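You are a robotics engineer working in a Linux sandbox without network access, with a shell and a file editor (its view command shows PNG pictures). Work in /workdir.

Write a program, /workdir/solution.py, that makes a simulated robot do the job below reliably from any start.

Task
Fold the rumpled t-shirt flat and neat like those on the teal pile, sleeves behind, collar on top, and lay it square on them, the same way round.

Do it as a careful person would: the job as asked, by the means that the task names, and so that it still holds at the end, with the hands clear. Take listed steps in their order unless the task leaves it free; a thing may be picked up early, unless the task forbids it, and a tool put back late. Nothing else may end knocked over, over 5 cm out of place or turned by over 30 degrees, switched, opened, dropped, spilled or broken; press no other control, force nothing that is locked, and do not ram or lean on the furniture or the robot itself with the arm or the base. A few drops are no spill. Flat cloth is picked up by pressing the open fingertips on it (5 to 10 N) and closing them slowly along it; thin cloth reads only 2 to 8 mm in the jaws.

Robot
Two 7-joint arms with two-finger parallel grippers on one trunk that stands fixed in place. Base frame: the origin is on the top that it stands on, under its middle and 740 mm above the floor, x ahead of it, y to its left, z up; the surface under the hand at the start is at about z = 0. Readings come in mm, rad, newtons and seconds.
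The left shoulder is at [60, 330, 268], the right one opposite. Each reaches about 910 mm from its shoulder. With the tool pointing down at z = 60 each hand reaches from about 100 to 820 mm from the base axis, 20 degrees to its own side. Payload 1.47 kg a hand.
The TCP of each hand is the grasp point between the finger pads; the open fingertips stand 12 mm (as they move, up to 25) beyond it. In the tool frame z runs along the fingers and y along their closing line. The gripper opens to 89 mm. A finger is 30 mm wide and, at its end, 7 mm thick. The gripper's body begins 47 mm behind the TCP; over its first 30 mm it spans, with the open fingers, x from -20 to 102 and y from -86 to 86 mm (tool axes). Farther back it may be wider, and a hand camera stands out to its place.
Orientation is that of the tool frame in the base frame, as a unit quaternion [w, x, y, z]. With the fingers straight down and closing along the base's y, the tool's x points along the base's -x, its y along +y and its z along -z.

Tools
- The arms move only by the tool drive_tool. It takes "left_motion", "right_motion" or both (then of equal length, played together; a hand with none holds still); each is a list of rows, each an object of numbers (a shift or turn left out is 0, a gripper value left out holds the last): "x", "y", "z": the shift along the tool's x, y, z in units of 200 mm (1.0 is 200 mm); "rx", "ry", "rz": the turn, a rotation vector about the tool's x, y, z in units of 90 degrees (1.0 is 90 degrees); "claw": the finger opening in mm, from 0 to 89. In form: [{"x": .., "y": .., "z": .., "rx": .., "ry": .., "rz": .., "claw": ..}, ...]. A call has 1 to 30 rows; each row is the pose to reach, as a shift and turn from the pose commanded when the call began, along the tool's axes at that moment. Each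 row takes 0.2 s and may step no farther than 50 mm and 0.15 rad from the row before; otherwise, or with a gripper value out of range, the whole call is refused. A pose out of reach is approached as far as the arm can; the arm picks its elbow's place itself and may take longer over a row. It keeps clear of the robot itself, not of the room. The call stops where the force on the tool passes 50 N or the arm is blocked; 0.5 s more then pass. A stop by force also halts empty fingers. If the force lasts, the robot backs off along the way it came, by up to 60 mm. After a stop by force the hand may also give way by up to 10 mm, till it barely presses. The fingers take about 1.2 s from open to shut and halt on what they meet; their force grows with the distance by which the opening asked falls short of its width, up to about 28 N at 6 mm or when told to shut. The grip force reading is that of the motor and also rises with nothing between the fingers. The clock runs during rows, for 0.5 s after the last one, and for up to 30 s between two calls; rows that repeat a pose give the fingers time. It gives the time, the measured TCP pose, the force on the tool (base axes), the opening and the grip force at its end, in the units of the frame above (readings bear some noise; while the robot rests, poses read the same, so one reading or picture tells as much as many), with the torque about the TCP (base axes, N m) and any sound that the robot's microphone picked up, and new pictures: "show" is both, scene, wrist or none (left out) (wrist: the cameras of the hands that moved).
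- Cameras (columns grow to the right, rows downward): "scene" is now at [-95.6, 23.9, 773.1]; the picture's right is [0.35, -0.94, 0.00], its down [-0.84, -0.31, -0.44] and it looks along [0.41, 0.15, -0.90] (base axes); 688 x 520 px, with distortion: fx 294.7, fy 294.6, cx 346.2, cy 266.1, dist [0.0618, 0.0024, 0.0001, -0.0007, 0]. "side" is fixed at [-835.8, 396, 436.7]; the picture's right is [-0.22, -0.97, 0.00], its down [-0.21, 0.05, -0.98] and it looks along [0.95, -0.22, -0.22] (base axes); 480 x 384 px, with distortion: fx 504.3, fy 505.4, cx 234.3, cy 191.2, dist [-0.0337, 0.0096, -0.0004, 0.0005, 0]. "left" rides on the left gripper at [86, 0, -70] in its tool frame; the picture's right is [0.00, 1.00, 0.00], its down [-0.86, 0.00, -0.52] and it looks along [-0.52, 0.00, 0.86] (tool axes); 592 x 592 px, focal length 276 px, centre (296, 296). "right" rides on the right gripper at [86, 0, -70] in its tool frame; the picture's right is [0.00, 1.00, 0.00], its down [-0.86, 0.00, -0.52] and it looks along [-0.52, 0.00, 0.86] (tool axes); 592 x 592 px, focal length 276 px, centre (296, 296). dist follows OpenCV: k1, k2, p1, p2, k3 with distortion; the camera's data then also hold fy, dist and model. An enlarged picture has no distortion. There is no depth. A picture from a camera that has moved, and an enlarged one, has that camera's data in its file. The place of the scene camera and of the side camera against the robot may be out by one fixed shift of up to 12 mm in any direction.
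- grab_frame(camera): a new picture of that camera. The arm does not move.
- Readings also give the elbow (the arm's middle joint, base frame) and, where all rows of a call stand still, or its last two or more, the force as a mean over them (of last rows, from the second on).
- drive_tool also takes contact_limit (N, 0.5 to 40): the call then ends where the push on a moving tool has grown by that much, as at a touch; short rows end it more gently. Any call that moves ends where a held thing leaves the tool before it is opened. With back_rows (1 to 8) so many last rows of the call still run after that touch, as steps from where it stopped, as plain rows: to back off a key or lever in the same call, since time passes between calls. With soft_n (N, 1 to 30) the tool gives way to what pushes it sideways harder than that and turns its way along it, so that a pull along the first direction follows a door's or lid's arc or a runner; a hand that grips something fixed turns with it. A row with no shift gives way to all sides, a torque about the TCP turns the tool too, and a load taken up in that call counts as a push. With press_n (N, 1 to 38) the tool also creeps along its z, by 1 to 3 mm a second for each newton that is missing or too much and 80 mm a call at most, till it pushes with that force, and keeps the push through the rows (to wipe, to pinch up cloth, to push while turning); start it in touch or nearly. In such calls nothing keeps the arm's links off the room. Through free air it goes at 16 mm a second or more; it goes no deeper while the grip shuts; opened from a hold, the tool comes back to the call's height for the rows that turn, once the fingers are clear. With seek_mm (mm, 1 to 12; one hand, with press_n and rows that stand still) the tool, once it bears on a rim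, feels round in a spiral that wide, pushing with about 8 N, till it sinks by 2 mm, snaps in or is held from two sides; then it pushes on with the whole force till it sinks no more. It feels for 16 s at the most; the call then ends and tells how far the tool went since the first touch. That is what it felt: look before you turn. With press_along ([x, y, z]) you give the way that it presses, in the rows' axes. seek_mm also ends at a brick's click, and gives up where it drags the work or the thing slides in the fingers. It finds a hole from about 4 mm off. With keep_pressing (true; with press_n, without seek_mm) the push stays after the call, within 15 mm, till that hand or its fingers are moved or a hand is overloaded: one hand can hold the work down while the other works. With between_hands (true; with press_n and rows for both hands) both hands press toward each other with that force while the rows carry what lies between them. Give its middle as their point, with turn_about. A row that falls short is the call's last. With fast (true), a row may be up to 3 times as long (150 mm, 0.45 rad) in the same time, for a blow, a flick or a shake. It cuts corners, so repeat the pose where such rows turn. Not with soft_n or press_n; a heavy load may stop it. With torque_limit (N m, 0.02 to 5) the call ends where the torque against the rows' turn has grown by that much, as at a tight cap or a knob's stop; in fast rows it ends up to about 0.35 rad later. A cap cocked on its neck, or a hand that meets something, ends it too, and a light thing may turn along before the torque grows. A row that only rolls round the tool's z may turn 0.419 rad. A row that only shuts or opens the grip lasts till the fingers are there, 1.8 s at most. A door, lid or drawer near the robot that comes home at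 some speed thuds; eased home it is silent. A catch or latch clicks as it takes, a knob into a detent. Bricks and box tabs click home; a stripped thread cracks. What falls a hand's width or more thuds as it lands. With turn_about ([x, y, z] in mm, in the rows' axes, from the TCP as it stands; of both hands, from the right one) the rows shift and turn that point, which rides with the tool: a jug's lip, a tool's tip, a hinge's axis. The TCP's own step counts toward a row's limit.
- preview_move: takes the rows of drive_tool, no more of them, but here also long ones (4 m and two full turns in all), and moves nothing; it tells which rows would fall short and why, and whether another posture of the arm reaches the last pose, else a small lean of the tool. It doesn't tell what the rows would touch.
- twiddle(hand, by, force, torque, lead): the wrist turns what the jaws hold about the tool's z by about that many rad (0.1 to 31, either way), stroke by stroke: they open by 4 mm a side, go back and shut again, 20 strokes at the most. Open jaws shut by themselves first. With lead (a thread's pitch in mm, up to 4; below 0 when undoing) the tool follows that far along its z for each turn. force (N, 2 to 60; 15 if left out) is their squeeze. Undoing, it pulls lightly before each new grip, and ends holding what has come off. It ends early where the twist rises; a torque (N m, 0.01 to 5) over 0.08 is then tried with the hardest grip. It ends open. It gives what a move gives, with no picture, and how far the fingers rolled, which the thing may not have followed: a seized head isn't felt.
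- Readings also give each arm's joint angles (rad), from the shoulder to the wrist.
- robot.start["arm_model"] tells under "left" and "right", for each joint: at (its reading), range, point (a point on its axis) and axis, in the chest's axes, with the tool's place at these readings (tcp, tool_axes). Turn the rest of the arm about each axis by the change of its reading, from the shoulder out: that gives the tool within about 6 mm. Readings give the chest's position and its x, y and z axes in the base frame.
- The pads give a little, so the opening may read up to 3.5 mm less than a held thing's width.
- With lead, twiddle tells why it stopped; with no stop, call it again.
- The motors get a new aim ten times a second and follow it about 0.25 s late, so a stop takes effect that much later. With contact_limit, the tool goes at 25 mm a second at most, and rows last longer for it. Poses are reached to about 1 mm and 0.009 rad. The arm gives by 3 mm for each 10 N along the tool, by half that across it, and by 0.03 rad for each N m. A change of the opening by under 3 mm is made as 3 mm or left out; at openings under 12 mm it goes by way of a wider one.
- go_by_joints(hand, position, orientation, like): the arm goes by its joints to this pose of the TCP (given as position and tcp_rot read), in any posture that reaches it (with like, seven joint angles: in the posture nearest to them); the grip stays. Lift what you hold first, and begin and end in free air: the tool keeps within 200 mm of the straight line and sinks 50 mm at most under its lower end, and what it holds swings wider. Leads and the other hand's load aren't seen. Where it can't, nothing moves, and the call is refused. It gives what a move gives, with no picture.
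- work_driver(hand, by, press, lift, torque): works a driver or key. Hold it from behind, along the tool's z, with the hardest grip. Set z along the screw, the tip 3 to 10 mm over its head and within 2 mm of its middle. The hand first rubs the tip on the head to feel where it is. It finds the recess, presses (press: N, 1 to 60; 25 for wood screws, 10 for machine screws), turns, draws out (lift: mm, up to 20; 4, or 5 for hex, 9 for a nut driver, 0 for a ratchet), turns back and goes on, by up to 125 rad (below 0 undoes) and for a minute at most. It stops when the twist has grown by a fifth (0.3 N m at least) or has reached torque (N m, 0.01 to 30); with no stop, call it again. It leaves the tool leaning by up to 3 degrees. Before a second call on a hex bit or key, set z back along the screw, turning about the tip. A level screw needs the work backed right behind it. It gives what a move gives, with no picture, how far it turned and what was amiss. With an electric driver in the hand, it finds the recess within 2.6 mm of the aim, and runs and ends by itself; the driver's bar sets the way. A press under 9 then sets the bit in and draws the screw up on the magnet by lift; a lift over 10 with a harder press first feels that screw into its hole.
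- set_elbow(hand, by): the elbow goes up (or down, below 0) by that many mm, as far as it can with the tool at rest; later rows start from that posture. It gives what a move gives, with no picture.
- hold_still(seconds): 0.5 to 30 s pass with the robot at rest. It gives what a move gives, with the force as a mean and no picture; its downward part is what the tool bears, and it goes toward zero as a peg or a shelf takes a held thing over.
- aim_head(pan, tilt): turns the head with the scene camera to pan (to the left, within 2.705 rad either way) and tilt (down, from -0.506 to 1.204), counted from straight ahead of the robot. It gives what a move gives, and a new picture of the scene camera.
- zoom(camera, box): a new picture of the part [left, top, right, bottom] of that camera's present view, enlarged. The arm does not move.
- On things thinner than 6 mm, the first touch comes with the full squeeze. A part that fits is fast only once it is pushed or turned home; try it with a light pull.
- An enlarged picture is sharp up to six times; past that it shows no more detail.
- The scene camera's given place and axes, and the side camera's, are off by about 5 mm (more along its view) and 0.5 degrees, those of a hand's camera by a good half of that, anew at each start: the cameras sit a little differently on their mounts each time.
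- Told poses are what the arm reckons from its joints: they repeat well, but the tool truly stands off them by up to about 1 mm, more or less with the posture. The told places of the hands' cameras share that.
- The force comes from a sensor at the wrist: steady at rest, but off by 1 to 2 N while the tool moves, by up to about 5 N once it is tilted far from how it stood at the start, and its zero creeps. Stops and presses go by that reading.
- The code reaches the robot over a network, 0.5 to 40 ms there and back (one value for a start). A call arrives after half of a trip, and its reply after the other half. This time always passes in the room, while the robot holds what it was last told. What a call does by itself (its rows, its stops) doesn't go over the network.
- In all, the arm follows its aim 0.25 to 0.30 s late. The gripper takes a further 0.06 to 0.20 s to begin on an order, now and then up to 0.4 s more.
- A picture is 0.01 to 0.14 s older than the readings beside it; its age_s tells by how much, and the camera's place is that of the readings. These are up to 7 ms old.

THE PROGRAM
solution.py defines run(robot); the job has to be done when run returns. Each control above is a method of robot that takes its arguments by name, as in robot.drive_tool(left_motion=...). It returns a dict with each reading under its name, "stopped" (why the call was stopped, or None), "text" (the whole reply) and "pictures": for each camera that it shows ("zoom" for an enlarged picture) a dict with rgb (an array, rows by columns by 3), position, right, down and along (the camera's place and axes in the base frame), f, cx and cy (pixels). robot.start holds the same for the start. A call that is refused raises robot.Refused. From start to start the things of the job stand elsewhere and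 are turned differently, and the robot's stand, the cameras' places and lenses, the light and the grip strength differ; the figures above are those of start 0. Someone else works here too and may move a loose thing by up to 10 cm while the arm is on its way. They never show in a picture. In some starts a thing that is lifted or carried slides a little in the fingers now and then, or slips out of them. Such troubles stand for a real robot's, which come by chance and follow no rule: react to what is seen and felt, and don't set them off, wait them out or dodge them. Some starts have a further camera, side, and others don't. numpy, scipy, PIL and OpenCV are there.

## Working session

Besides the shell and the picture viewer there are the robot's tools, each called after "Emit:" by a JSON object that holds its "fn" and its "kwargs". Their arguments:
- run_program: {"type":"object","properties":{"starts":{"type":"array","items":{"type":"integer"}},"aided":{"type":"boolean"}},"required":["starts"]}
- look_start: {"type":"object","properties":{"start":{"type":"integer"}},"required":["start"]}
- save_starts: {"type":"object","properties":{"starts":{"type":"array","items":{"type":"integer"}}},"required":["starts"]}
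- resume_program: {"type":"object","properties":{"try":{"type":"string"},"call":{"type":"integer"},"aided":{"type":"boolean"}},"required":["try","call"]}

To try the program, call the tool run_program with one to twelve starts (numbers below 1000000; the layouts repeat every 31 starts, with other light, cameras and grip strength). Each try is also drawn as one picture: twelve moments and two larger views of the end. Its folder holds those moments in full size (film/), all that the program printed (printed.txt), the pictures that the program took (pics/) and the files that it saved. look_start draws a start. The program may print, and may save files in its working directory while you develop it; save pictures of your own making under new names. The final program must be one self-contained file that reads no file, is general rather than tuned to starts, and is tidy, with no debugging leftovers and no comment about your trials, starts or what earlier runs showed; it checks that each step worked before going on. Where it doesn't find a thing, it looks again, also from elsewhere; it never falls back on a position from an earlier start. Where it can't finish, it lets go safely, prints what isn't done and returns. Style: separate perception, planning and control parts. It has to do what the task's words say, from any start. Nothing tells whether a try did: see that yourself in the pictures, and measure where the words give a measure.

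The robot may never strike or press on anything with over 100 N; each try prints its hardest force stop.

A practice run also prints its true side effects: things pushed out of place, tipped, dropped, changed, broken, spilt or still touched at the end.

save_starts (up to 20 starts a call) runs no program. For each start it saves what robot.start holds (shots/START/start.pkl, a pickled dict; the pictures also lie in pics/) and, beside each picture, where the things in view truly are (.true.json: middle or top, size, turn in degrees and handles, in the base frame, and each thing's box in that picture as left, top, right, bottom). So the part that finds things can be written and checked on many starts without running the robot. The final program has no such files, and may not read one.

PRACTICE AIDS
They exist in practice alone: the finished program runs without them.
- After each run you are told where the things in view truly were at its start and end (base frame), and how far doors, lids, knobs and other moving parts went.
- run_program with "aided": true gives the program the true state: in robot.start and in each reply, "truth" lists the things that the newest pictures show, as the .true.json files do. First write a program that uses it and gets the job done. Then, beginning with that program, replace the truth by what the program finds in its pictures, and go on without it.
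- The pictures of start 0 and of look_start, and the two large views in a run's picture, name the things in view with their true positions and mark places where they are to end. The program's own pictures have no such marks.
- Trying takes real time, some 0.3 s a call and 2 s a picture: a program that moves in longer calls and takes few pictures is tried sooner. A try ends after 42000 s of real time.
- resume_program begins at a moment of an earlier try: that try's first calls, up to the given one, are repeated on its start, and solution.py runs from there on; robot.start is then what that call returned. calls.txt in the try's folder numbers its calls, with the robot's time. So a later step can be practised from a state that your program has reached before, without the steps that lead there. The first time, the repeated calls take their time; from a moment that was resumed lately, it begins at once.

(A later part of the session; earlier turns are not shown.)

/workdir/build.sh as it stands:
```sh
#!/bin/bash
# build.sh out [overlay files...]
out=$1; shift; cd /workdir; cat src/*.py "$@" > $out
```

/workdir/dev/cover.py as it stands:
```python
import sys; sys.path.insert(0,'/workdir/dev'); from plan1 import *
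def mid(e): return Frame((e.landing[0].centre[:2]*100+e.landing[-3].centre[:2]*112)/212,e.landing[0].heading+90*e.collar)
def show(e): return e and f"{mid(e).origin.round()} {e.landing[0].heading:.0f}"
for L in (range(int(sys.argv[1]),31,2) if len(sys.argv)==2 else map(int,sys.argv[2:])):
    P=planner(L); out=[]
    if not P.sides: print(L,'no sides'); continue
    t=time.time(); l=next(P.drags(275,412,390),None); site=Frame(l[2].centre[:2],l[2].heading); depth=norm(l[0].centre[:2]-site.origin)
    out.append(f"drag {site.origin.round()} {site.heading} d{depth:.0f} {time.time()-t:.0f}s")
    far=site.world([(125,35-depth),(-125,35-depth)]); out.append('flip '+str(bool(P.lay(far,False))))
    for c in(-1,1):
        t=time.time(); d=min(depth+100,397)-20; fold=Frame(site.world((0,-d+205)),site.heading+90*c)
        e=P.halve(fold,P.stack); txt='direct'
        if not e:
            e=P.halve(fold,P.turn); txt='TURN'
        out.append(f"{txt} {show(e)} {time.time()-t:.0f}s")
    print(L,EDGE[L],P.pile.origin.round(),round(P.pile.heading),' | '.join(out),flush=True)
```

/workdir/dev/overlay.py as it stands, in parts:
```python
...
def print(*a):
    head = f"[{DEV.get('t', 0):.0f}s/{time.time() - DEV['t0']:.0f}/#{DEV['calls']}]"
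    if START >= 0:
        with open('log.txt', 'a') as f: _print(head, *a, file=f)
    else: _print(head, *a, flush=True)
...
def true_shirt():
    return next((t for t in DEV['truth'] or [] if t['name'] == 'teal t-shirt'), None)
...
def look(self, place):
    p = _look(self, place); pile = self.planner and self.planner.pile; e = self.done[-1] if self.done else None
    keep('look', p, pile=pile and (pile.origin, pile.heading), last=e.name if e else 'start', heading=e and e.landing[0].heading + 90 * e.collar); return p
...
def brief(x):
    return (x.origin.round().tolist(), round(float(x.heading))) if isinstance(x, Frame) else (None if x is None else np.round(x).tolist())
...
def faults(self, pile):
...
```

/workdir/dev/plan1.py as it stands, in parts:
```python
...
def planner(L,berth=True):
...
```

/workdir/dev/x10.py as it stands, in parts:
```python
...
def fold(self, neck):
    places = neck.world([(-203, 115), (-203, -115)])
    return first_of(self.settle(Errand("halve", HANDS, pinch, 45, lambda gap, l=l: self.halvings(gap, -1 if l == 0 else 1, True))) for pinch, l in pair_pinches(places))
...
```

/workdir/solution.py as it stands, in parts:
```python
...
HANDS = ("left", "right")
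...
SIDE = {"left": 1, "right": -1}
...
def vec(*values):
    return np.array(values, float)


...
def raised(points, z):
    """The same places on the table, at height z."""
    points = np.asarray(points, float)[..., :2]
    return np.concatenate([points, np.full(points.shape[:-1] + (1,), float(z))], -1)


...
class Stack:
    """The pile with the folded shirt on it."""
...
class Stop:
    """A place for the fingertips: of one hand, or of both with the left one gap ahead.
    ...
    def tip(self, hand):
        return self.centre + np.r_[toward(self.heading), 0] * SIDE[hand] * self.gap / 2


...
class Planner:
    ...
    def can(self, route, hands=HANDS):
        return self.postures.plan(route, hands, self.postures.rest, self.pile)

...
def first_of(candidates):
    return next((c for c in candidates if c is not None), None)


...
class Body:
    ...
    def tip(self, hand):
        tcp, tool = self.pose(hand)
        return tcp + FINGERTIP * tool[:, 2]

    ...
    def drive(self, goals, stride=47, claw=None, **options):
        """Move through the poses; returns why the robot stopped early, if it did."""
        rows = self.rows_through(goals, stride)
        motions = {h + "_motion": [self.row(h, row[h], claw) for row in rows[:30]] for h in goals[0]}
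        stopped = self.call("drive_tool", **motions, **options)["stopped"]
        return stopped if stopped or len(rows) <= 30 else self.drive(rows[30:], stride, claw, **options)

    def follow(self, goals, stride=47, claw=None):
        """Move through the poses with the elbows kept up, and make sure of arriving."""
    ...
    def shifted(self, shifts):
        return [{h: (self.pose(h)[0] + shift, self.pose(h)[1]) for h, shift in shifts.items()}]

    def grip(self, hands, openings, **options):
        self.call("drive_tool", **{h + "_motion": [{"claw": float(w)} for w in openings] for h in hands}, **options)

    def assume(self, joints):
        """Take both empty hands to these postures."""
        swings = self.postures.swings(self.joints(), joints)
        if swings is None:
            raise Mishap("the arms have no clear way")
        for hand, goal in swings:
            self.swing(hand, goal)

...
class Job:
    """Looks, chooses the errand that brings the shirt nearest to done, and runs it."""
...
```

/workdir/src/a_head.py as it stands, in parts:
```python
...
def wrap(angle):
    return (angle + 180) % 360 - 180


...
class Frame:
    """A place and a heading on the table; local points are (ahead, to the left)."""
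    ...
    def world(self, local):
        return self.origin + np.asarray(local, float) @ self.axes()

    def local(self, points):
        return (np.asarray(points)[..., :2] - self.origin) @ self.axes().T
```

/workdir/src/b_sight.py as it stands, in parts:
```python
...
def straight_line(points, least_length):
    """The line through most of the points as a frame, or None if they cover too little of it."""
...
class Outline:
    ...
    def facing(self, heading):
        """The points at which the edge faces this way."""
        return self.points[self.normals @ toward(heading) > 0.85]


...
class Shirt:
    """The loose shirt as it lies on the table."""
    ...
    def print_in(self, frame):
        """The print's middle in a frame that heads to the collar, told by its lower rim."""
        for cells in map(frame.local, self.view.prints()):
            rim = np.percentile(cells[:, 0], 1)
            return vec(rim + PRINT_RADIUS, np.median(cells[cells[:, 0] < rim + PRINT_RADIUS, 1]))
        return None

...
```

```bash
cd /workdir; (time python dev/cover.py 0) > /tmp/c0 2>&1 & (time python dev/cover.py 1) > /tmp/c1 2>&1; wait; sort -n /tmp/c0 /tmp/c1 | sed 's/\.0//g' | cut -c1-200
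```

```text
0 650 [239. -53.] 6 drag [178. 285.] 90 d397 1s | flip True | direct [330. 304.] 90 1s | direct [311. 285.] 90 5s
real	4m12.551s
real	4m50.916s
sys	0m191s
sys	0m2.281s
user	4m45.829s
user	4m6.344s
1 650 [ 290. -231.] 2 drag [178.  88.] 90 d397 1s | flip True | direct [330. 108.] 90 1s | direct [330. 108.] 90 3s
2 500 [318. 348.] -180 drag [178.  10.] 90 d337 1s | flip True | direct [330.  10.] 90 2s | direct [330.  10.] 90 2s
3 450 [270. 149.] -172 drag [ 178. -186.] 90 d297 1s | flip True | direct [ 330. -265.] 90 3s | direct [ 330. -186.] 90 2s
4 450 [285. 296.] 174 drag [178. -29.] 90 d297 1s | flip True | TURN [273. -69.] 45 78s | direct [330. -49.] 90 1s
5 450 [205. 143.] 167 drag [ 178. -206.] 90 d297 1s | flip True | direct [ 273. -147.] 30 21s | direct [ 330. -226.] 90 1s
6 450 [206. 101.] -159 drag [ 178. -245.] 90 d297 1s | flip True | direct [ 330. -265.] 90 3s | direct [ 330. -226.] 90 2s
7 650 [ 268. -238.] 19 drag [159.  69.] 105 d397 1s | flip True | direct [330. 128.] 90 2s | direct [330. 147.] 120 36s
8 500 [229.  81.] 155 drag [ 178. -285.] 90 d337 1s | flip True | direct [ 330. -206.] 30 11s | direct [ 330. -304.] 90 2s
9 500 [202.  82.] 174 drag [ 178. -245.] 90 d337 1s | flip True | direct [ 330. -186.] 30 17s | direct [ 330. -265.] 90 2s
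10 500 [185. 136.] -177 drag [ 178. -186.] 90 d337 1s | flip True | direct [ 330. -206.] 105 2s | direct [ 330. -206.] 90 1s
11 500 [280. 390.] 174 drag [178.  10.] 90 d337 1s | flip True | TURN [330.  10.] 135 28s | direct [330.  10.] 90 1s
11 pushes [({'left': 0}, True, True), ({'left': 0}, True, True), ({'left': 0}, True, True), ({'left': 0}, True, True)] [('right', 1)]
12 450 [249. 135.] 152 drag [ 178. -245.] 90 d297 1s | flip True | direct [ 311. -265.] 90 3s | direct [ 330. -245.] 90 2s
13 500 [264. 410.] -162 drag [178.  10.] 90 d337 1s | flip True | direct [330.  10.] 90 2s | direct [330.  10.] 90 1s
14 450 [226.  59.] 159 drag [ 178. -304.] 90 d297 1s | flip True | TURN None 5s | direct [ 330. -324.] 90 2s
15 500 [229.  46.] -156 drag [ 178. -324.] 90 d337 1s | flip True | direct [ 330. -285.] 90 2s | direct [ 330. -285.] 90 2s
16 500 [259. 118.] -150 drag [ 178. -245.] 90 d337 1s | flip True | direct [ 330. -128.] 30 2s | direct [ 330. -226.] 90 1s
17 500 [283. 148.] 158 drag [ 178. -206.] 90 d337 1s | flip True | direct [ 330. -265.] 90 3s | direct [ 330. -226.] 90 2s
18 450 [231. 139.] 164 drag [ 178. -206.] 90 d297 1s | flip True | direct [ 330. -265.] 90 3s | direct [ 330. -226.] 90 2s
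19 650 [ 275. -250.] 6 drag [178.  88.] 90 d397 1s | flip True | direct [330. 108.] 90 2s | direct [330.  69.] 150 56s
20 400 [280. 390.] -180 drag [178.  10.] 90 d237 1s | flip True | TURN [235. -88.] 45 25s | direct [292.  10.] 90 1s
20 pushes [({'left': 0}, True, True), ({'left': 0}, True, True), ({'left': 0}, True, True), ({'left': 0}, True, True)] [('right', 1)]
21 480 [225. 112.] -177 drag [ 178. -206.] 90 d317 1s | flip True | direct [ 330. -265.] 90 5s | direct [ 330. -226.] 90 2s
22 450 [285. 154.] 178 drag [ 178. -167.] 90 d297 1s | flip True | direct [ 330. -265.] 90 3s | direct [ 330. -186.] 90 1s
23 500 [226.  33.] 176 drag [ 178. -304.] 90 d337 1s | flip True | direct [ 387. -324.] 90 14s | direct [ 330. -304.] 90 1s
24 500 [205. 105.] 170 drag [ 178. -245.] 90 d337 1s | flip True | direct [ 330. -167.] 30 8s | direct [ 330. -245.] 90 2s
25 500 [272. 210.] -150 drag [ 178. -167.] 90 d337 1s | flip True | direct [ 330. -147.] 90 2s | direct [ 330. -147.] 90 1s
26 650 [ 242. -106.] 5 drag [178. 226.] 90 d397 1s | flip True | direct [349. 265.] 90 4s | direct [330. 245.] 90 2s
27 500 [248.  76.] 153 drag [ 178. -285.] 90 d337 1s | flip True | direct [ 330. -206.] 30 10s | direct [ 330. -304.] 90 2s
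28 500 [328. 222.] 179 drag [ 178. -108.] 90 d337 1s | flip True | direct [ 330. -108.] 90 2s | direct [ 330. -108.] 90 2s
29 500 [240. 135.] -167 drag [ 178. -206.] 90 d337 1s | flip True | direct [ 330. -186.] 105 2s | direct [ 330. -206.] 90 1s
30 500 [329. 390.] -149 drag [178.  10.] 90 d337 1s | flip True | direct [330. -10.] 90 2s | direct [330. -10.] 90 1s
30 pushes [({'left': 0}, True, True), ({'left': 0}, True, True)] [('right', 1)]
```

```bash
cd /workdir; cat > dev/x14.py <<'EOF'


# ---- experiment 14
ROUNDS = 14
_pack = Shirt.pack
def pack(self, heading):
    r = _pack(self, heading); fold = straight_line(self.outline.facing(heading + 180), 120)
    if fold is None: print('      no fold edge'); return r
    frame = Frame(fold.origin, heading + wrap(2 * (fold.heading - 90 - heading)) / 2)
    middle, cells = self.print_in(frame), frame.local(self.cells)
    if middle is None: return r
    length = cells[np.abs(cells[:, 1] - middle[1]) < 70, 0].max()
    pack = Frame(frame.world((length / 2, middle[1])), frame.heading); t = true_shirt()
    print(f'      PACK {brief(pack)} length {length:.0f} print {middle[0]:.0f}', t and ('neck', brief(pack.local(np.array(t['neck']))), 'own', brief(pack.local(np.array(t['own_corners'])))))
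    return r
Shirt.pack = pack
EOF
(timeout 560 python dev/runmock.py 34 "rounds=5,lg=20" dev/x14.py > /tmp/m1 2>&1 & timeout 560 python dev/runmock.py 7 "rounds=6,lg=20,state=ctl.flat((400,100),0,True)" dev/x14.py > /tmp/m2 2>&1; wait); grep -v "held\|truth" /tmp/m1 | cut -c1-170 | tail -32;  grep -v "held\|truth" /tmp/m2 | cut -c1-170 | tail -42
```

```text
[54s/23/#33] ERRAND spread 0 ('left', 'right') pinch [ 312. -244.    0.] 98 456 landing [ 482. -285.  320.] [ 197. -285.   25.] 90 {'left': 0, 'right': 0}
[64s/26/#40]    pinched l: [280. -18.   3.] z=[-0.  0. -1.] o=4.3 F=[-0.1, -0.2, 6.9] r: [ 343. -470.    3.] z=[ 0. -0. -1.] o=6.2 F=[-0.0, -0.1, 6.9]
[69s/29/#42]    stopped: stopped: contact limit
[70s/31/#43]       fitted [ 482. -285.  320.] [ 197. -285.   25.] 90 466
[84s/36/#53] shirt (picture 8) at [ 283. -295.] area 869 seen 0.98 len 486
[84s/36/#53]       shoulders [[398.0, -288.0], [243.0, -485.0]]
[84s/36/#53]       hem None
[84s/38/#53] ERRAND lay 1 ('left', 'right') pinch [ 321. -387.    0.] 52 250 landing [ 480. -186.  417.] [ 178. -186.   25.] 90 {'left': 0, 'right': 0}
[95s/41/#61]    pinched l: [ 398. -289.    3.] z=[-0. -0. -1.] o=3.8 F=[0.3, 0.2, 6.7] r: [ 243. -485.    6.] z=[ 0.13  0.16 -0.98] o=3.4 F=[-0.3, -0.2, 7.4]
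[100s/44/#64]    stopped: stopped: contact limit
[101s/45/#66]       hanging (np.int64(382), np.False_)
[101s/45/#66]       fitted [ 480. -186.  402.] [ 178. -186.   25.] 90 246
[114s/48/#75] shirt (picture 10) at [ 286. -187.] area 1054 seen 0.77 len 437
[114s/48/#75]       body ([341.0, -186.0], 181)
[114s/48/#75]       print_in None
[114s/48/#75]       fold_line None
[114s/48/#75]       end_places [[435.0, -321.0], [435.0, -49.0]]
[114s/50/#75] ERRAND lay -1 ('left', 'right') pinch [ 435. -185.    0.] 90 272 landing [ 475. -186.  432.] [ 178. -186.   25.] 90 {'left': 0, 'right': 0}
[123s/51/#81]    pinched l: [435. -49.   3.] z=[ 0.  0. -1.] o=4.5 F=[-0.2, 0.0, 7.3] r: [ 435. -321.    3.] z=[ 0. -0. -1.] o=4.5 F=[-0.2, -0.3, 7.1]
[126s/53/#83]    stopped: stopped: contact limit
[128s/54/#85]       hanging (np.int64(402), np.True_)
[128s/55/#85]       fitted [ 565. -186.  422.] [ 178. -186.   25.] 90 269
[142s/60/#94] shirt (picture 12) at [ 291. -187.] area 1207 seen 0.74 len 511
[142s/60/#94]       body ([246.0, -187.0], 0)
[142s/60/#94]       print_in [147.0, 1.0]
[142s/60/#94]       fold_line ([301.0, -187.0], 0)
[142s/62/#94] ERRAND halve -1 ('left', 'right') pinch [ 301. -187.    0.] 90 245 landing [ 442. -265.  265.] [ 230. -265.   12.] 90 {'left': 0, 'right': 0}
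[151s/64/#100]    pinched l: [300. -64.   3.] z=[ 0.  0. -1.] o=3.9 F=[0.0, 0.0, 6.9] r: [ 301. -309.    6.] z=[ 0.   -0.21 -0.98] o=3.5 F=[0.1, 0.0, 7.6]
[154s/65/#102]    stopped: stopped: contact limit
[155s/65/#103]       fitted [ 442. -265.  265.] [ 230. -265.   12.] 90 243
[162s/68/#108] Not done: the shirt does not lie folded on the pile.
{'x': (-535, -261), 'y': (-17, 19), 'z': (1, 21), 'neck': [-433.0, -108.0, 2.0]}
[23s/5/#11] pile (array([ 267.7, -237.3]), np.float64(19.2), [('left', 1), ('right', 1)]) []
[32s/6/#16] shirt (picture 5) at [399. 100.] area 1396 seen 1.00 len 512
[32s/6/#16]       shoulders [[565.0, 226.0], [565.0, -26.0]]
[32s/6/#16]       hem [[207.0, -40.0], [213.0, 243.0]]
[32s/6/#16]    an option has no plan
[32s/9/#16] ERRAND lay -1 ('left', 'right') pinch [210. 101.   0.] 89 283 landing [542. 171. 432.] [159.  69.  25.] 105 {'left': 1, 'right': 1}
[44s/11/#24]    pinched l: [213. 243.   9.] z=[ 0.01  0.41 -0.91] o=3.9 F=[0.2, -0.2, 7.0] r: [207. -40.   3.] z=[-0. -0. -1.] o=3.8 F=[-0.2, 0.4, 7.3]
[49s/15/#27]    stopped: stopped: contact limit
[51s/16/#29]       hanging (np.int64(358), np.True_)
[51s/17/#29]       fitted [490. 157. 378.] [159.  69.  25.] 105 282
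[64s/22/#39] shirt (picture 7) at [294. 121.] area 1398 seen 1.00 len 510
[64s/22/#39]       body ([225.0, 85.0], 13)
[64s/22/#39]       print_in [147.0, -0.0]
[64s/22/#39]       fold_line ([279.0, 97.0], 13)
[64s/24/#39] ERRAND halve -1 ('left', 'right') pinch [279.  97.   0.] 103 245 landing [442. 128. 265.] [230. 128.  12.] 90 {'left': 0, 'right': 1}
[74s/26/#45]    pinched l: [252. 216.   6.] z=[-0.05  0.2  -0.98] o=3.9 F=[-0.0, 0.0, 6.6] r: [306. -23.   3.] z=[ 0. -0. -1.] o=3.9 F=[0.2, -0.1, 7.2]
[77s/29/#47]    stopped: stopped: contact limit
[78s/29/#48]       fitted [442. 128. 265.] [230. 128.  12.] 90 242
[92s/34/#57] shirt (picture 8) at [326. 137.] area 860 seen 1.00 len 496
[92s/34/#57]       print_in [104.0, 5.0]
[92s/34/#57]       pack ([326.0, 132.0], 0)
[92s/34/#57]       print_in [104.0, 5.0]
[92s/34/#57]       PACK ([326.0, 132.0], 0) length 240 print 104 ('neck', [105.0, -3.0], 'own', [[44.0, 154.0], [43.0, -166.0], [-4.0, -249.0], [9.0, 253.0]])
[99s/36/#63] pile (array([ 267.6, -238.8]), np.float64(18.9), [('left', 1), ('right', 1)]) []
[99s/37/#63] ERRAND stack 0 ('left', 'right') pinch [301. 222.   0.] 0 140 landing [ 216. -170.  422.] [ 220. -179.   56.] 19 {'left': 0, 'right': 0}
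[111s/40/#72]    pinched l: [371. 221.   9.] z=[-0.41  0.   -0.91] o=4.5 F=[0.0, 0.2, 6.9] r: [231. 223.   3.] z=[-0.  0. -1.] o=6.8 F=[0.2, -0.4, 6.8]
[115s/42/#74]    pinched l: [371. 221.   9.] z=[-0.41  0.   -0.91] o=6.1 F=[0.3, -0.1, 6.7] r: [231. 223.   3.] z=[-0.  0. -1.] o=6.8 F=[0.2, 0.3, 6.6]
[142s/52/#93] STACKED [] {'name': 'teal t-shirt', 'centre': [251.0, -249.0, 54.0], 'own_corners': [[298.0, -202.0, 48.0], [297.0, -212.0, 44.0], [242.0, -196.0, 44.0], [2
[142s/52/#93]    seen extent [-120. -103.] [114.  93.] prints [array([-18.,  -9.])]
[142s/52/#93]    local corners [[-176.0, 313.0]] neck [102. -13.] own [[41.0, 25.0], [36.0, 16.0], [-10.0, 49.0], [3.0, -57.0]]
[142s/52/#93] The shirt lies folded on the pile.
{'x': (5, 11), 'y': (-7, 3), 'z': (35, 91), 'neck': [13.0, 101.0, 44.0]}
```

```bash
cd /workdir; cat >> dev/x14.py <<'EOF'
ROUNDS = 13
_inspect = Job.inspect
def inspect(self):
    r = _inspect(self)
    if r:
        try:
            b, pile = self.body, self.planner.pile
            spots = [pile.world(s) for s in ((-85, 68), (-85, -68), (65, -68), (65, 68), (-10, 0))]
            plan = first_of(self.planner.can([Stop(raised(s, z), hd, 0, (0, 0, 0), (-12, 0, 12)) for s in spots for z in (105, 55, 105)], (h,))
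                            for h in sorted(HANDS, key=lambda h: -SIDE[h] * pile.origin[1]) for hd in (0, 90, 45, -45))
            if plan:
                h, = plan.flips; b.assume(plan.first); b.grip([h], [0]); out = []
                for k in range(5):
                    b.follow(plan.legs[3 * k]); z = []
                    for limit in (1.5, 6):
                        b.drive(b.shifted({h: vec(0, 0, 44 - b.tip(h)[2])}), 6, contact_limit=limit); z.append(round(b.tip(h)[2]))
                    out.append(z); b.drive(b.shifted({h: vec(0, 0, 105 - b.tip(h)[2])}))
                print('PROBED', out); b.drive(b.shifted({h: vec(0, 0, 80)}))
                Stack(self.look(pile.origin), pile.origin).faults(pile)
        except Mishap as m: print('probe', m)
    return r
Job.inspect = inspect
EOF
timeout 500 python dev/runmock.py 7 "rounds=6,lg=20,state=ctl.flat((400,100),0,True)" dev/x14.py 2>&1 | tail -9 | cut -c1-200; ./build.sh solution.py dev/overlay.py dev/model.py dev/x14.py; cat dev/model.py; python -m py_compile solution.py
```

```text
[122s/35/#77]    held l: [ 289. -166.  372.] z=[-0.2  -0.07 -0.98] o=6.1 F=[-1.5, -0.4, 0.1] r: [ 157. -211.  372.] z=[ 0.36 -0.4  -0.85] o=6.8 F=[1.4, 0.3, 0.1]
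[125s/37/#80]    held l: [ 344. -327.  202.] z=[-0.31 -0.36 -0.88] o=6.1 F=[0.3, 0.1, 0.3] r: [ 212. -372.  202.] z=[ 0.08 -0.87 -0.49] o=6.8 F=[-0.2, -0.2, -0.2]
[127s/38/#81]    held l: [ 315. -242.  134.] z=[-0.31 -0.36 -0.88] o=6.1 F=[0.2, -0.0, -0.3] r: [ 183. -287.  134.] z=[ 0.28 -0.82 -0.5 ] o=6.8 F=[-0.1, 0.3, -0.2]
[128s/39/#82]    held l: [ 286. -156.   56.] z=[-0.31 -0.36 -0.88] o=6.1 F=[0.3, 0.4, 0.1] r: [ 153. -202.   56.] z=[ 0.23 -0.67 -0.71] o=6.8 F=[-0.1, -0.0, -0.0]
[142s/41/#93] STACKED [] {'name': 'teal t-shirt', 'centre': [251.0, -249.0, 54.0], 'own_corners': [[298.0, -202.0, 48.0], [297.0, -212.0, 44.0], [242.0, -196.0, 44.0], [289.0, -292.0, 53.0]], 'neck': 
[142s/41/#93]    seen extent [-120. -103.] [114.  93.] prints [array([-18.,  -9.])]
[142s/41/#93]    local corners [[-176.0, 313.0]] neck [102. -13.] own [[41.0, 25.0], [36.0, 16.0], [-10.0, 49.0], [3.0, -57.0]]
[142s/42/#93] The shirt lies folded on the pile.
{'x': (5, 11), 'y': (-7, 3), 'z': (35, 91), 'neck': [13.0, 101.0, 44.0]}

MODEL = {"left": {"at": [0.85259, -0.28205, -0.19111, 2.11674, -0.05358, 1.30184, -2.45865], "range": [[-3.05433, 3.05433], [-2.02458, 2.05949], [-3.05433, 3.05433], [-0.05236, 3.15905], [-3.05433, 3.05433], [-1.65806, 3.10669], [-3.05433, 3.05433]], "point": [[60.0, 330.0, 0.0], [60.0, 330.0, 0.0], [6.3, 391.4, 281.5], [46.4, 360.7, 295.8], [321.1, 142.5, 279.6], [321.1, 142.5, 279.6], [380.0, 94.4, 182.6]], "axis": [[0.0, 0.0, -1.0], [0.753, 0.6581, 0.0], [0.1831, -0.2095, -0.9605], [0.6192, 0.7835, -0.0529], [-0.7477, 0.6088, 0.2652], [0.6311, 0.7757, -0.0012], [0.0004, 0.0013, 1.0]], "slides": [False, False, False, False, False, False, False], "tcp": [380.0, 94.2, 32.8], "tool_axes": [[-1.0, 0.0, 0.0004], [0.0, 1.0, -0.0013], [-0.0004, -0.0013, -1.0]]}, "right":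 {"at": [1.37061, -0.62797, -0.81716, 2.20156, -0.44872, 1.41756, -2.40908], "range": [[-3.05433, 3.05433], [-2.02458, 2.05949], [-3.05433, 3.05433], [-0.05236, 3.15905], [-3.05433, 3.05433], [-1.65806, 3.10669], [-3.05433, 3.05433]], "point": [[60.0, -330.0, 0.0], [60.0, -330.0, 0.0], [25.8, -498.7, 237.1], [69.1, -477.8, 258.2], [351.2, -269.4, 275.0], [351.2, -269.4, 275.0], [407.7, -218.6, 178.0]], "axis": [[0.0, 0.0, 1.0], [-0.98, 0.1988, 0.0], [-0.1168, -0.5757, 0.8092], [-0.5533, 0.7144, 0.4284], [0.7349, 0.6607, -0.1527], [-0.6686, 0.7436, -0.0004], [0.0002, -0.0004, -1.0]], "slides": [False, False, False, False, False, False, False], "tcp": [407.8, -218.6, 28.2], "tool_axes": [[-1.0, 0.0002, -0.0002], [0.0002, 1.0, -0.0004], [0.0002, -0.0004, -1.0]]}}
```

```bash
cd /workdir; sed -i 's/hd, 0, (0, 0, 0), (-12, 0, 12))/hd, 0, (-30, 0, 30), (-24, 0, 24))/' dev/x14.py; timeout 500 python dev/runmock.py 7 "rounds=6,lg=20,state=ctl.flat((400,100),0,True)" dev/x14.py 2>&1 | tail -7 | cut -c1-200; ./build.sh solution.py dev/overlay.py dev/x14.py; python -m py_compile solution.py
```

```text
   MOCK t=177.2 right presses 32 N
[178s/46/#118] PROBED [[47, 47], [52, 52], [46, 46], [46, 46], [49, 49]]
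[184s/47/#123] STACKED [] {'name': 'teal t-shirt', 'centre': [251.0, -248.0, 54.0], 'own_corners': [[298.0, -202.0, 48.0], [297.0, -212.0, 44.0], [242.0, -196.0, 44.0], [290.0, -291.0, 53.0]], 'neck':
[184s/47/#123]    seen extent [-121. -103.] [115.  93.] prints [array([-18.,  -9.])]
[184s/47/#123]    local corners [[-176.0, 313.0]] neck [101. -12.] own [[41.0, 25.0], [36.0, 16.0], [-10.0, 49.0], [4.0, -57.0]]
[184s/47/#123] The shirt lies folded on the pile.
{'x': (5, 11), 'y': (-7, 3), 'z': (35, 88), 'neck': [12.0, 100.0, 44.0]}
```

```bash
cd /workdir; sed -i 's/for limit in (1.5, 6):/for limit in (2,):/; s/vec(0, 0, 44 - b.tip(h)\[2\])}), 6, contact_limit=limit)/vec(0, 0, 46 - b.tip(h)[2])}), 3, contact_limit=limit)/; s/for z in (105, 55, 105)/for z in (100, 55, 100)/; s/105 - b.tip/100 - b.tip/' dev/x14.py; ./build.sh solution.py dev/overlay.py dev/x14.py; python -m py_compile solution.py; cp -r src old/src_v7; tail -22 solution.py
```

```text
ROUNDS = 13
_inspect = Job.inspect
def inspect(self):
    r = _inspect(self)
    if r:
        try:
            b, pile = self.body, self.planner.pile
            spots = [pile.world(s) for s in ((-85, 68), (-85, -68), (65, -68), (65, 68), (-10, 0))]
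            plan = first_of(self.planner.can([Stop(raised(s, z), hd, 0, (-30, 0, 30), (-24, 0, 24)) for s in spots for z in (100, 55, 100)], (h,))
                            for h in sorted(HANDS, key=lambda h: -SIDE[h] * pile.origin[1]) for hd in (0, 90, 45, -45))
            if plan:
                h, = plan.flips; b.assume(plan.first); b.grip([h], [0]); out = []
                for k in range(5):
                    b.follow(plan.legs[3 * k]); z = []
                    for limit in (2,):
                        b.drive(b.shifted({h: vec(0, 0, 46 - b.tip(h)[2])}), 3, contact_limit=limit); z.append(round(b.tip(h)[2]))
                    out.append(z); b.drive(b.shifted({h: vec(0, 0, 100 - b.tip(h)[2])}))
                print('PROBED', out); b.drive(b.shifted({h: vec(0, 0, 80)}))
                Stack(self.look(pile.origin), pile.origin).faults(pile)
        except Mishap as m: print('probe', m)
    return r
Job.inspect = inspect
```

Emit:
{"fn": "run_program", "kwargs": {"starts": [34,62,50,56,135,51,61,45,37,47,57,35], "aided": true}}

```text
start 34: the program ran to its end; ended at 600 s after 292 calls; force stops 0; side effects: none; picture: runs/016_start34/film.png
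truly, at the start (base frame, mm): teal t-shirt middle [175.0, -67.0, 26.0], its own corners (two of the hem, then the upper outer ends) [[161.0, -54.0, 1.0], [169.0, -120.0, 1.0], [175.0, -162.0, 5.0], [144.0, 26.0, 1.0]], the middle of its top edge [129.0, -173.0, 1.0], 24% lying open; folded teal t-shirt middle [270.0, 149.0, 31.0], turned 98.0 degrees; folded teal t-shirt middle [268.0, 152.0, 10.0], turned 95.0 degrees
truly, at the end (base frame, mm): teal t-shirt middle [247.0, -176.0, 9.0], its own corners (two of the hem, then the upper outer ends) [[421.0, -59.0, 2.0], [392.0, -307.0, 2.0], [145.0, -381.0, 8.0], [161.0, 11.0, 2.0]], the middle of its top edge [209.0, -180.0, 12.0], 67% lying open; folded teal t-shirt middle [270.0, 149.0, 31.0], turned 98.0 degrees; folded teal t-shirt middle [268.0, 152.0, 10.0], turned 95.0 degrees

start 62: the program ran to its end; ended at 518 s after 264 calls; force stops 0; side effects: none; picture: runs/016_start62/film.png
truly, at the start (base frame, mm): teal t-shirt middle [209.0, 155.0, 26.0], its own corners (two of the hem, then the upper outer ends) [[226.0, 148.0, 1.0], [194.0, 206.0, 1.0], [173.0, 243.0, 5.0], [273.0, 79.0, 1.0]], the middle of its top edge [212.0, 270.0, 1.0], 24% lying open; folded teal t-shirt middle [239.0, -53.0, 31.0], turned -84.0 degrees; folded teal t-shirt middle [241.0, -58.0, 10.0], turned -87.0 degrees
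truly, at the end (base frame, mm): teal t-shirt middle [230.0, -57.0, 53.0], its own corners (two of the hem, then the upper outer ends) [[333.0, -33.0, 46.0], [315.0, -69.0, 43.0], [241.0, -12.0, 43.0], [232.0, -110.0, 55.0]], the middle of its top edge [344.0, -28.0, 49.0], 28% lying open; folded teal t-shirt middle [240.0, -53.0, 31.0], turned -84.0 degrees; folded teal t-shirt middle [242.0, -58.0, 10.0], turned -87.0 degrees

start 50: the program ran to its end; ended at 452 s after 238 calls; force stops 0; side effects: none; picture: runs/016_start50/film.png
truly, at the start (base frame, mm): teal t-shirt middle [209.0, 2.0, 26.0], its own corners (two of the hem, then the upper outer ends) [[224.0, -10.0, 1.0], [207.0, 55.0, 1.0], [195.0, 95.0, 5.0], [253.0, -87.0, 1.0]], the middle of its top edge [239.0, 113.0, 1.0], 24% lying open; folded teal t-shirt middle [275.0, -250.0, 31.0], turned -84.0 degrees; folded teal t-shirt middle [277.0, -254.0, 10.0], turned -86.0 degrees
truly, at the end (base frame, mm): teal t-shirt middle [267.0, -260.0, 53.0], its own corners (two of the hem, then the upper outer ends) [[351.0, -224.0, 49.0], [340.0, -263.0, 43.0], [264.0, -237.0, 42.0], [324.0, -288.0, 50.0]], the middle of its top edge [380.0, -261.0, 43.0], 29% lying open; folded teal t-shirt middle [275.0, -250.0, 31.0], turned -84.0 degrees; folded teal t-shirt middle [277.0, -254.0, 10.0], turned -86.0 degrees

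start 56: the program ran to its end; ended at 344 s after 202 calls; force stops 0; side effects: none; picture: runs/016_start56/film.png
truly, at the start (base frame, mm): teal t-shirt middle [339.0, -126.0, 26.0], its own corners (two of the hem, then the upper outer ends) [[321.0, -120.0, 1.0], [358.0, -176.0, 1.0], [382.0, -211.0, 5.0], [269.0, -56.0, 1.0]], the middle of its top edge [345.0, -241.0, 1.0], 24% lying open; folded teal t-shirt middle [272.0, 210.0, 31.0], turned 120.0 degrees; folded teal t-shirt middle [269.0, 221.0, 10.0], turned 118.0 degrees
truly, at the end (base frame, mm): teal t-shirt middle [277.0, 221.0, 56.0], its own corners (two of the hem, then the upper outer ends) [[213.0, 160.0, 51.0], [201.0, 165.0, 44.0], [264.0, 192.0, 43.0], [242.0, 236.0, 67.0]], the middle of its top edge [178.0, 175.0, 46.0], 27% lying open; folded teal t-shirt middle [272.0, 210.0, 31.0], turned 120.0 degrees; folded teal t-shirt middle [269.0, 221.0, 10.0], turned 118.0 degrees

start 135: the program ran to its end; ended at 528 s after 244 calls; force stops 0; side effects: none; picture: runs/016_start135/film.png
truly, at the start (base frame, mm): teal t-shirt middle [319.0, 130.0, 26.0], its own corners (two of the hem, then the upper outer ends) [[302.0, 140.0, 1.0], [326.0, 77.0, 1.0], [341.0, 38.0, 5.0], [266.0, 214.0, 1.0]], the middle of its top edge [300.0, 17.0, 1.0], 24% lying open; folded teal t-shirt middle [195.0, 499.0, 31.0], turned 84.0 degrees; folded teal t-shirt middle [197.0, 512.0, 10.0], turned 82.0 degrees
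truly, at the end (base frame, mm): teal t-shirt middle [210.0, 506.0, 54.0], its own corners (two of the hem, then the upper outer ends) [[110.0, 440.0, 43.0], [129.0, 496.0, 51.0], [170.0, 465.0, 43.0], [200.0, 541.0, 61.0]], the middle of its top edge [104.0, 501.0, 46.0], 27% lying open; folded teal t-shirt middle [198.0, 507.0, 31.0], turned 93.0 degrees; folded teal t-shirt middle [202.0, 492.0, 10.0], turned 93.0 degrees

start 51: the program ran to its end; ended at 712 s after 364 calls; force stops 0; side effects: ts pile was pushed out of place; picture: runs/016_start51/film.png
truly, at the start (base frame, mm): teal t-shirt middle [124.0, 135.0, 26.0], its own corners (two of the hem, then the upper outer ends) [[106.0, 141.0, 1.0], [142.0, 84.0, 1.0], [165.0, 49.0, 5.0], [56.0, 206.0, 1.0]], the middle of its top edge [128.0, 20.0, 1.0], 24% lying open; folded teal t-shirt middle [98.0, 513.0, 31.0], turned 96.0 degrees; folded teal t-shirt middle [96.0, 517.0, 10.0], turned 93.0 degrees
truly, at the end (base frame, mm): teal t-shirt middle [312.0, 1.0, 14.0], its own corners (two of the hem, then the upper outer ends) [[268.0, 153.0, 2.0], [343.0, 52.0, 13.0], [314.0, -261.0, 3.0], [370.0, 167.0, 1.0]], the middle of its top edge [314.0, -52.0, 2.0], 41% lying open; folded teal t-shirt middle [84.0, 521.0, 31.0], turned 122.0 degrees; folded teal t-shirt middle [113.0, 512.0, 10.0], turned 126.0 degrees

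start 61: the program ran to its end; ended at 628 s after 327 calls; force stops 0; side effects: none; picture: runs/016_start61/film.png
truly, at the start (base frame, mm): teal t-shirt middle [296.0, 214.0, 26.0], its own corners (two of the hem, then the upper outer ends) [[277.0, 215.0, 1.0], [325.0, 169.0, 1.0], [356.0, 140.0, 5.0], [212.0, 267.0, 1.0]], the middle of its top edge [327.0, 103.0, 1.0], 24% lying open; folded teal t-shirt middle [265.0, 497.0, 31.0], turned 121.0 degrees; folded teal t-shirt middle [263.0, 508.0, 10.0], turned 119.0 degrees
truly, at the end (base frame, mm): teal t-shirt middle [216.0, -15.0, 22.0], its own corners (two of the hem, then the upper outer ends) [[274.0, -114.0, 2.0], [233.0, 84.0, 26.0], [229.0, 141.0, 1.0], [135.0, -185.0, 3.0]], the middle of its top edge [208.0, -51.0, 1.0], 24% lying open; folded teal t-shirt middle [263.0, 489.0, 31.0], turned 126.0 degrees; folded teal t-shirt middle [264.0, 493.0, 10.0], turned 124.0 degrees

start 45: the program ran to its end; ended at 613 s after 272 calls; force stops 0; side effects: none; picture: runs/016_start45/film.png
truly, at the start (base frame, mm): teal t-shirt middle [283.0, -231.0, 26.0], its own corners (two of the hem, then the upper outer ends) [[264.0, -232.0, 1.0], [318.0, -271.0, 1.0], [353.0, -295.0, 5.0], [193.0, -191.0, 1.0]], the middle of its top edge [330.0, -336.0, 1.0], 24% lying open; folded teal t-shirt middle [226.0, 59.0, 31.0], turned 69.0 degrees; folded teal t-shirt middle [232.0, 62.0, 10.0], turned 66.0 degrees
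truly, at the end (base frame, mm): teal t-shirt middle [315.0, -354.0, 15.0], its own corners (two of the hem, then the upper outer ends) [[325.0, -426.0, 6.0], [299.0, -622.0, 5.0], [337.0, -354.0, 7.0], [290.0, -132.0, 9.0]], the middle of its top edge [308.0, -231.0, 1.0], 40% lying open

start 37: the program ran to its end; ended at 671 s after 309 calls; force stops 0; side effects: none; picture: runs/016_start37/film.png
truly, at the start (base frame, mm): teal t-shirt middle [296.0, -199.0, 26.0], its own corners (two of the hem, then the upper outer ends) [[277.0, -195.0, 1.0], [319.0, -247.0, 1.0], [345.0, -280.0, 5.0], [220.0, -135.0, 1.0]], the middle of its top edge [312.0, -313.0, 1.0], 24% lying open; folded teal t-shirt middle [206.0, 101.0, 31.0], turned 111.0 degrees; folded teal t-shirt middle [204.0, 107.0, 10.0], turned 108.0 degrees
truly, at the end (base frame, mm): teal t-shirt middle [350.0, -291.0, -6.0], its own corners (two of the hem, then the upper outer ends) [[185.0, -119.0, 13.0], [174.0, -417.0, 23.0], [472.0, -490.0, 3.0], [462.0, -68.0, -34.0]], the middle of its top edge [461.0, -304.0, -97.0], 71% lying open; folded teal t-shirt middle [206.0, 101.0, 31.0], turned 111.0 degrees; folded teal t-shirt middle [204.0, 107.0, 10.0], turned 108.0 degrees

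start 47: the program ran to its end; ended at 350 s after 189 calls; force stops 0; side effects: none; picture: runs/016_start47/film.png
truly, at the start (base frame, mm): teal t-shirt middle [334.0, -86.0, 26.0], its own corners (two of the hem, then the upper outer ends) [[316.0, -80.0, 1.0], [352.0, -136.0, 1.0], [376.0, -171.0, 5.0], [265.0, -16.0, 1.0]], the middle of its top edge [340.0, -201.0, 1.0], 24% lying open; folded teal t-shirt middle [259.0, 118.0, 31.0], turned 120.0 degrees; folded teal t-shirt middle [257.0, 129.0, 10.0], turned 118.0 degrees
truly, at the end (base frame, mm): teal t-shirt middle [265.0, 124.0, 54.0], its own corners (two of the hem, then the upper outer ends) [[216.0, 49.0, 52.0], [202.0, 69.0, 43.0], [252.0, 92.0, 43.0], [234.0, 135.0, 57.0]], the middle of its top edge [167.0, 71.0, 45.0], 29% lying open; folded teal t-shirt middle [259.0, 118.0, 31.0], turned 121.0 degrees; folded teal t-shirt middle [257.0, 129.0, 10.0], turned 118.0 degrees

start 57: the program ran to its end; ended at 577 s after 239 calls; force stops 0; side effects: none; picture: runs/016_start57/film.png
truly, at the start (base frame, mm): teal t-shirt middle [215.0, 167.0, 26.0], its own corners (two of the hem, then the upper outer ends) [[231.0, 158.0, 1.0], [207.0, 220.0, 1.0], [191.0, 259.0, 5.0], [268.0, 84.0, 1.0]], the middle of its top edge [232.0, 281.0, 1.0], 24% lying open; folded teal t-shirt middle [242.0, -106.0, 31.0], turned -85.0 degrees; folded teal t-shirt middle [244.0, -111.0, 10.0], turned -88.0 degrees
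truly, at the end (base frame, mm): teal t-shirt middle [288.0, 323.0, 7.0], its own corners (two of the hem, then the upper outer ends) [[429.0, 435.0, 5.0], [239.0, 585.0, 27.0], [443.0, 359.0, 4.0], [340.0, 104.0, 8.0]], the middle of its top edge [282.0, 152.0, 12.0], 52% lying open; folded teal t-shirt middle [242.0, -106.0, 31.0], turned -85.0 degrees; folded teal t-shirt middle [244.0, -111.0, 10.0], turned -88.0 degrees

start 35: the program ran to its end; ended at 655 s after 308 calls; force stops 0; side effects: none; picture: runs/016_start35/film.png
truly, at the start (base frame, mm): teal t-shirt middle [231.0, -17.0, 26.0], its own corners (two of the hem, then the upper outer ends) [[213.0, -13.0, 1.0], [255.0, -65.0, 1.0], [282.0, -97.0, 5.0], [155.0, 46.0, 1.0]], the middle of its top edge [249.0, -131.0, 1.0], 24% lying open; folded teal t-shirt middle [285.0, 296.0, 31.0], turned 84.0 degrees; folded teal t-shirt middle [287.0, 309.0, 10.0], turned 82.0 degrees
truly, at the end (base frame, mm): teal t-shirt middle [312.0, -197.0, 20.0], its own corners (two of the hem, then the upper outer ends) [[282.0, -203.0, 1.0], [325.0, -217.0, 24.0], [270.0, -226.0, 1.0], [357.0, -144.0, 1.0]], the middle of its top edge [330.0, -334.0, 2.0], 25% lying open; folded teal t-shirt middle [285.0, 296.0, 31.0], turned 84.0 degrees; folded teal t-shirt middle [287.0, 309.0, 10.0], turned 82.0 degrees
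```

```bash
cd /workdir; ls; ls src dev; wc -l src/*; cat dev/log.sh; cat build.sh
```

```text
__pycache__
build.sh
cmd
dev
exp
old
pics
runs
shots
sim
solution.py
src
start0
tools
view
dev:
__pycache__
an1.py
an2.py
an3.py
arm.py
cal1.py
cal2.py
cover.py
feas.py
feas2.py
final.py
hemreach.py
log.sh
looks.py
model.py
overlay.py
packs.py
plan1.py
rolls.py
runmock.py
s34.py
starts.py
states.py
sub.py
why2.py
why3.py
why4.py
why5.py
why6.py
why7.py
whyfail.py
x10.py
x11.py
x12.py
x13.py
x14.py

src:
a_head.py
b_sight.py
c_arms.py
d_errands.py
e_control.py
   80 src/a_head.py
  366 src/b_sight.py
  381 src/c_arms.py
  297 src/d_errands.py
  396 src/e_control.py
 1520 total
#!/bin/bash
r=$1; shift
for s in "$@"; do echo "=== $s"; grep -v "held\|truth\|print_in\| None$\|changed by as much\|pinched" /workdir/runs/${r}_start$s/log.txt | sed 's/np.float64//g; s/array//g; s/F=\[[^]]*\]//g; s/\.0\b//g; s/  */ /g; s/(.left., .right.)//; s/\/[0-9]*\/#/#/; s/{.*}$//; s/shirt (picture \([0-9]*\)) at .* area/pic\1 area/' | cut -c1-150; done
#!/bin/bash
# build.sh out [overlay files...]
out=$1; shift; cd /workdir; cat src/*.py "$@" > $out
```

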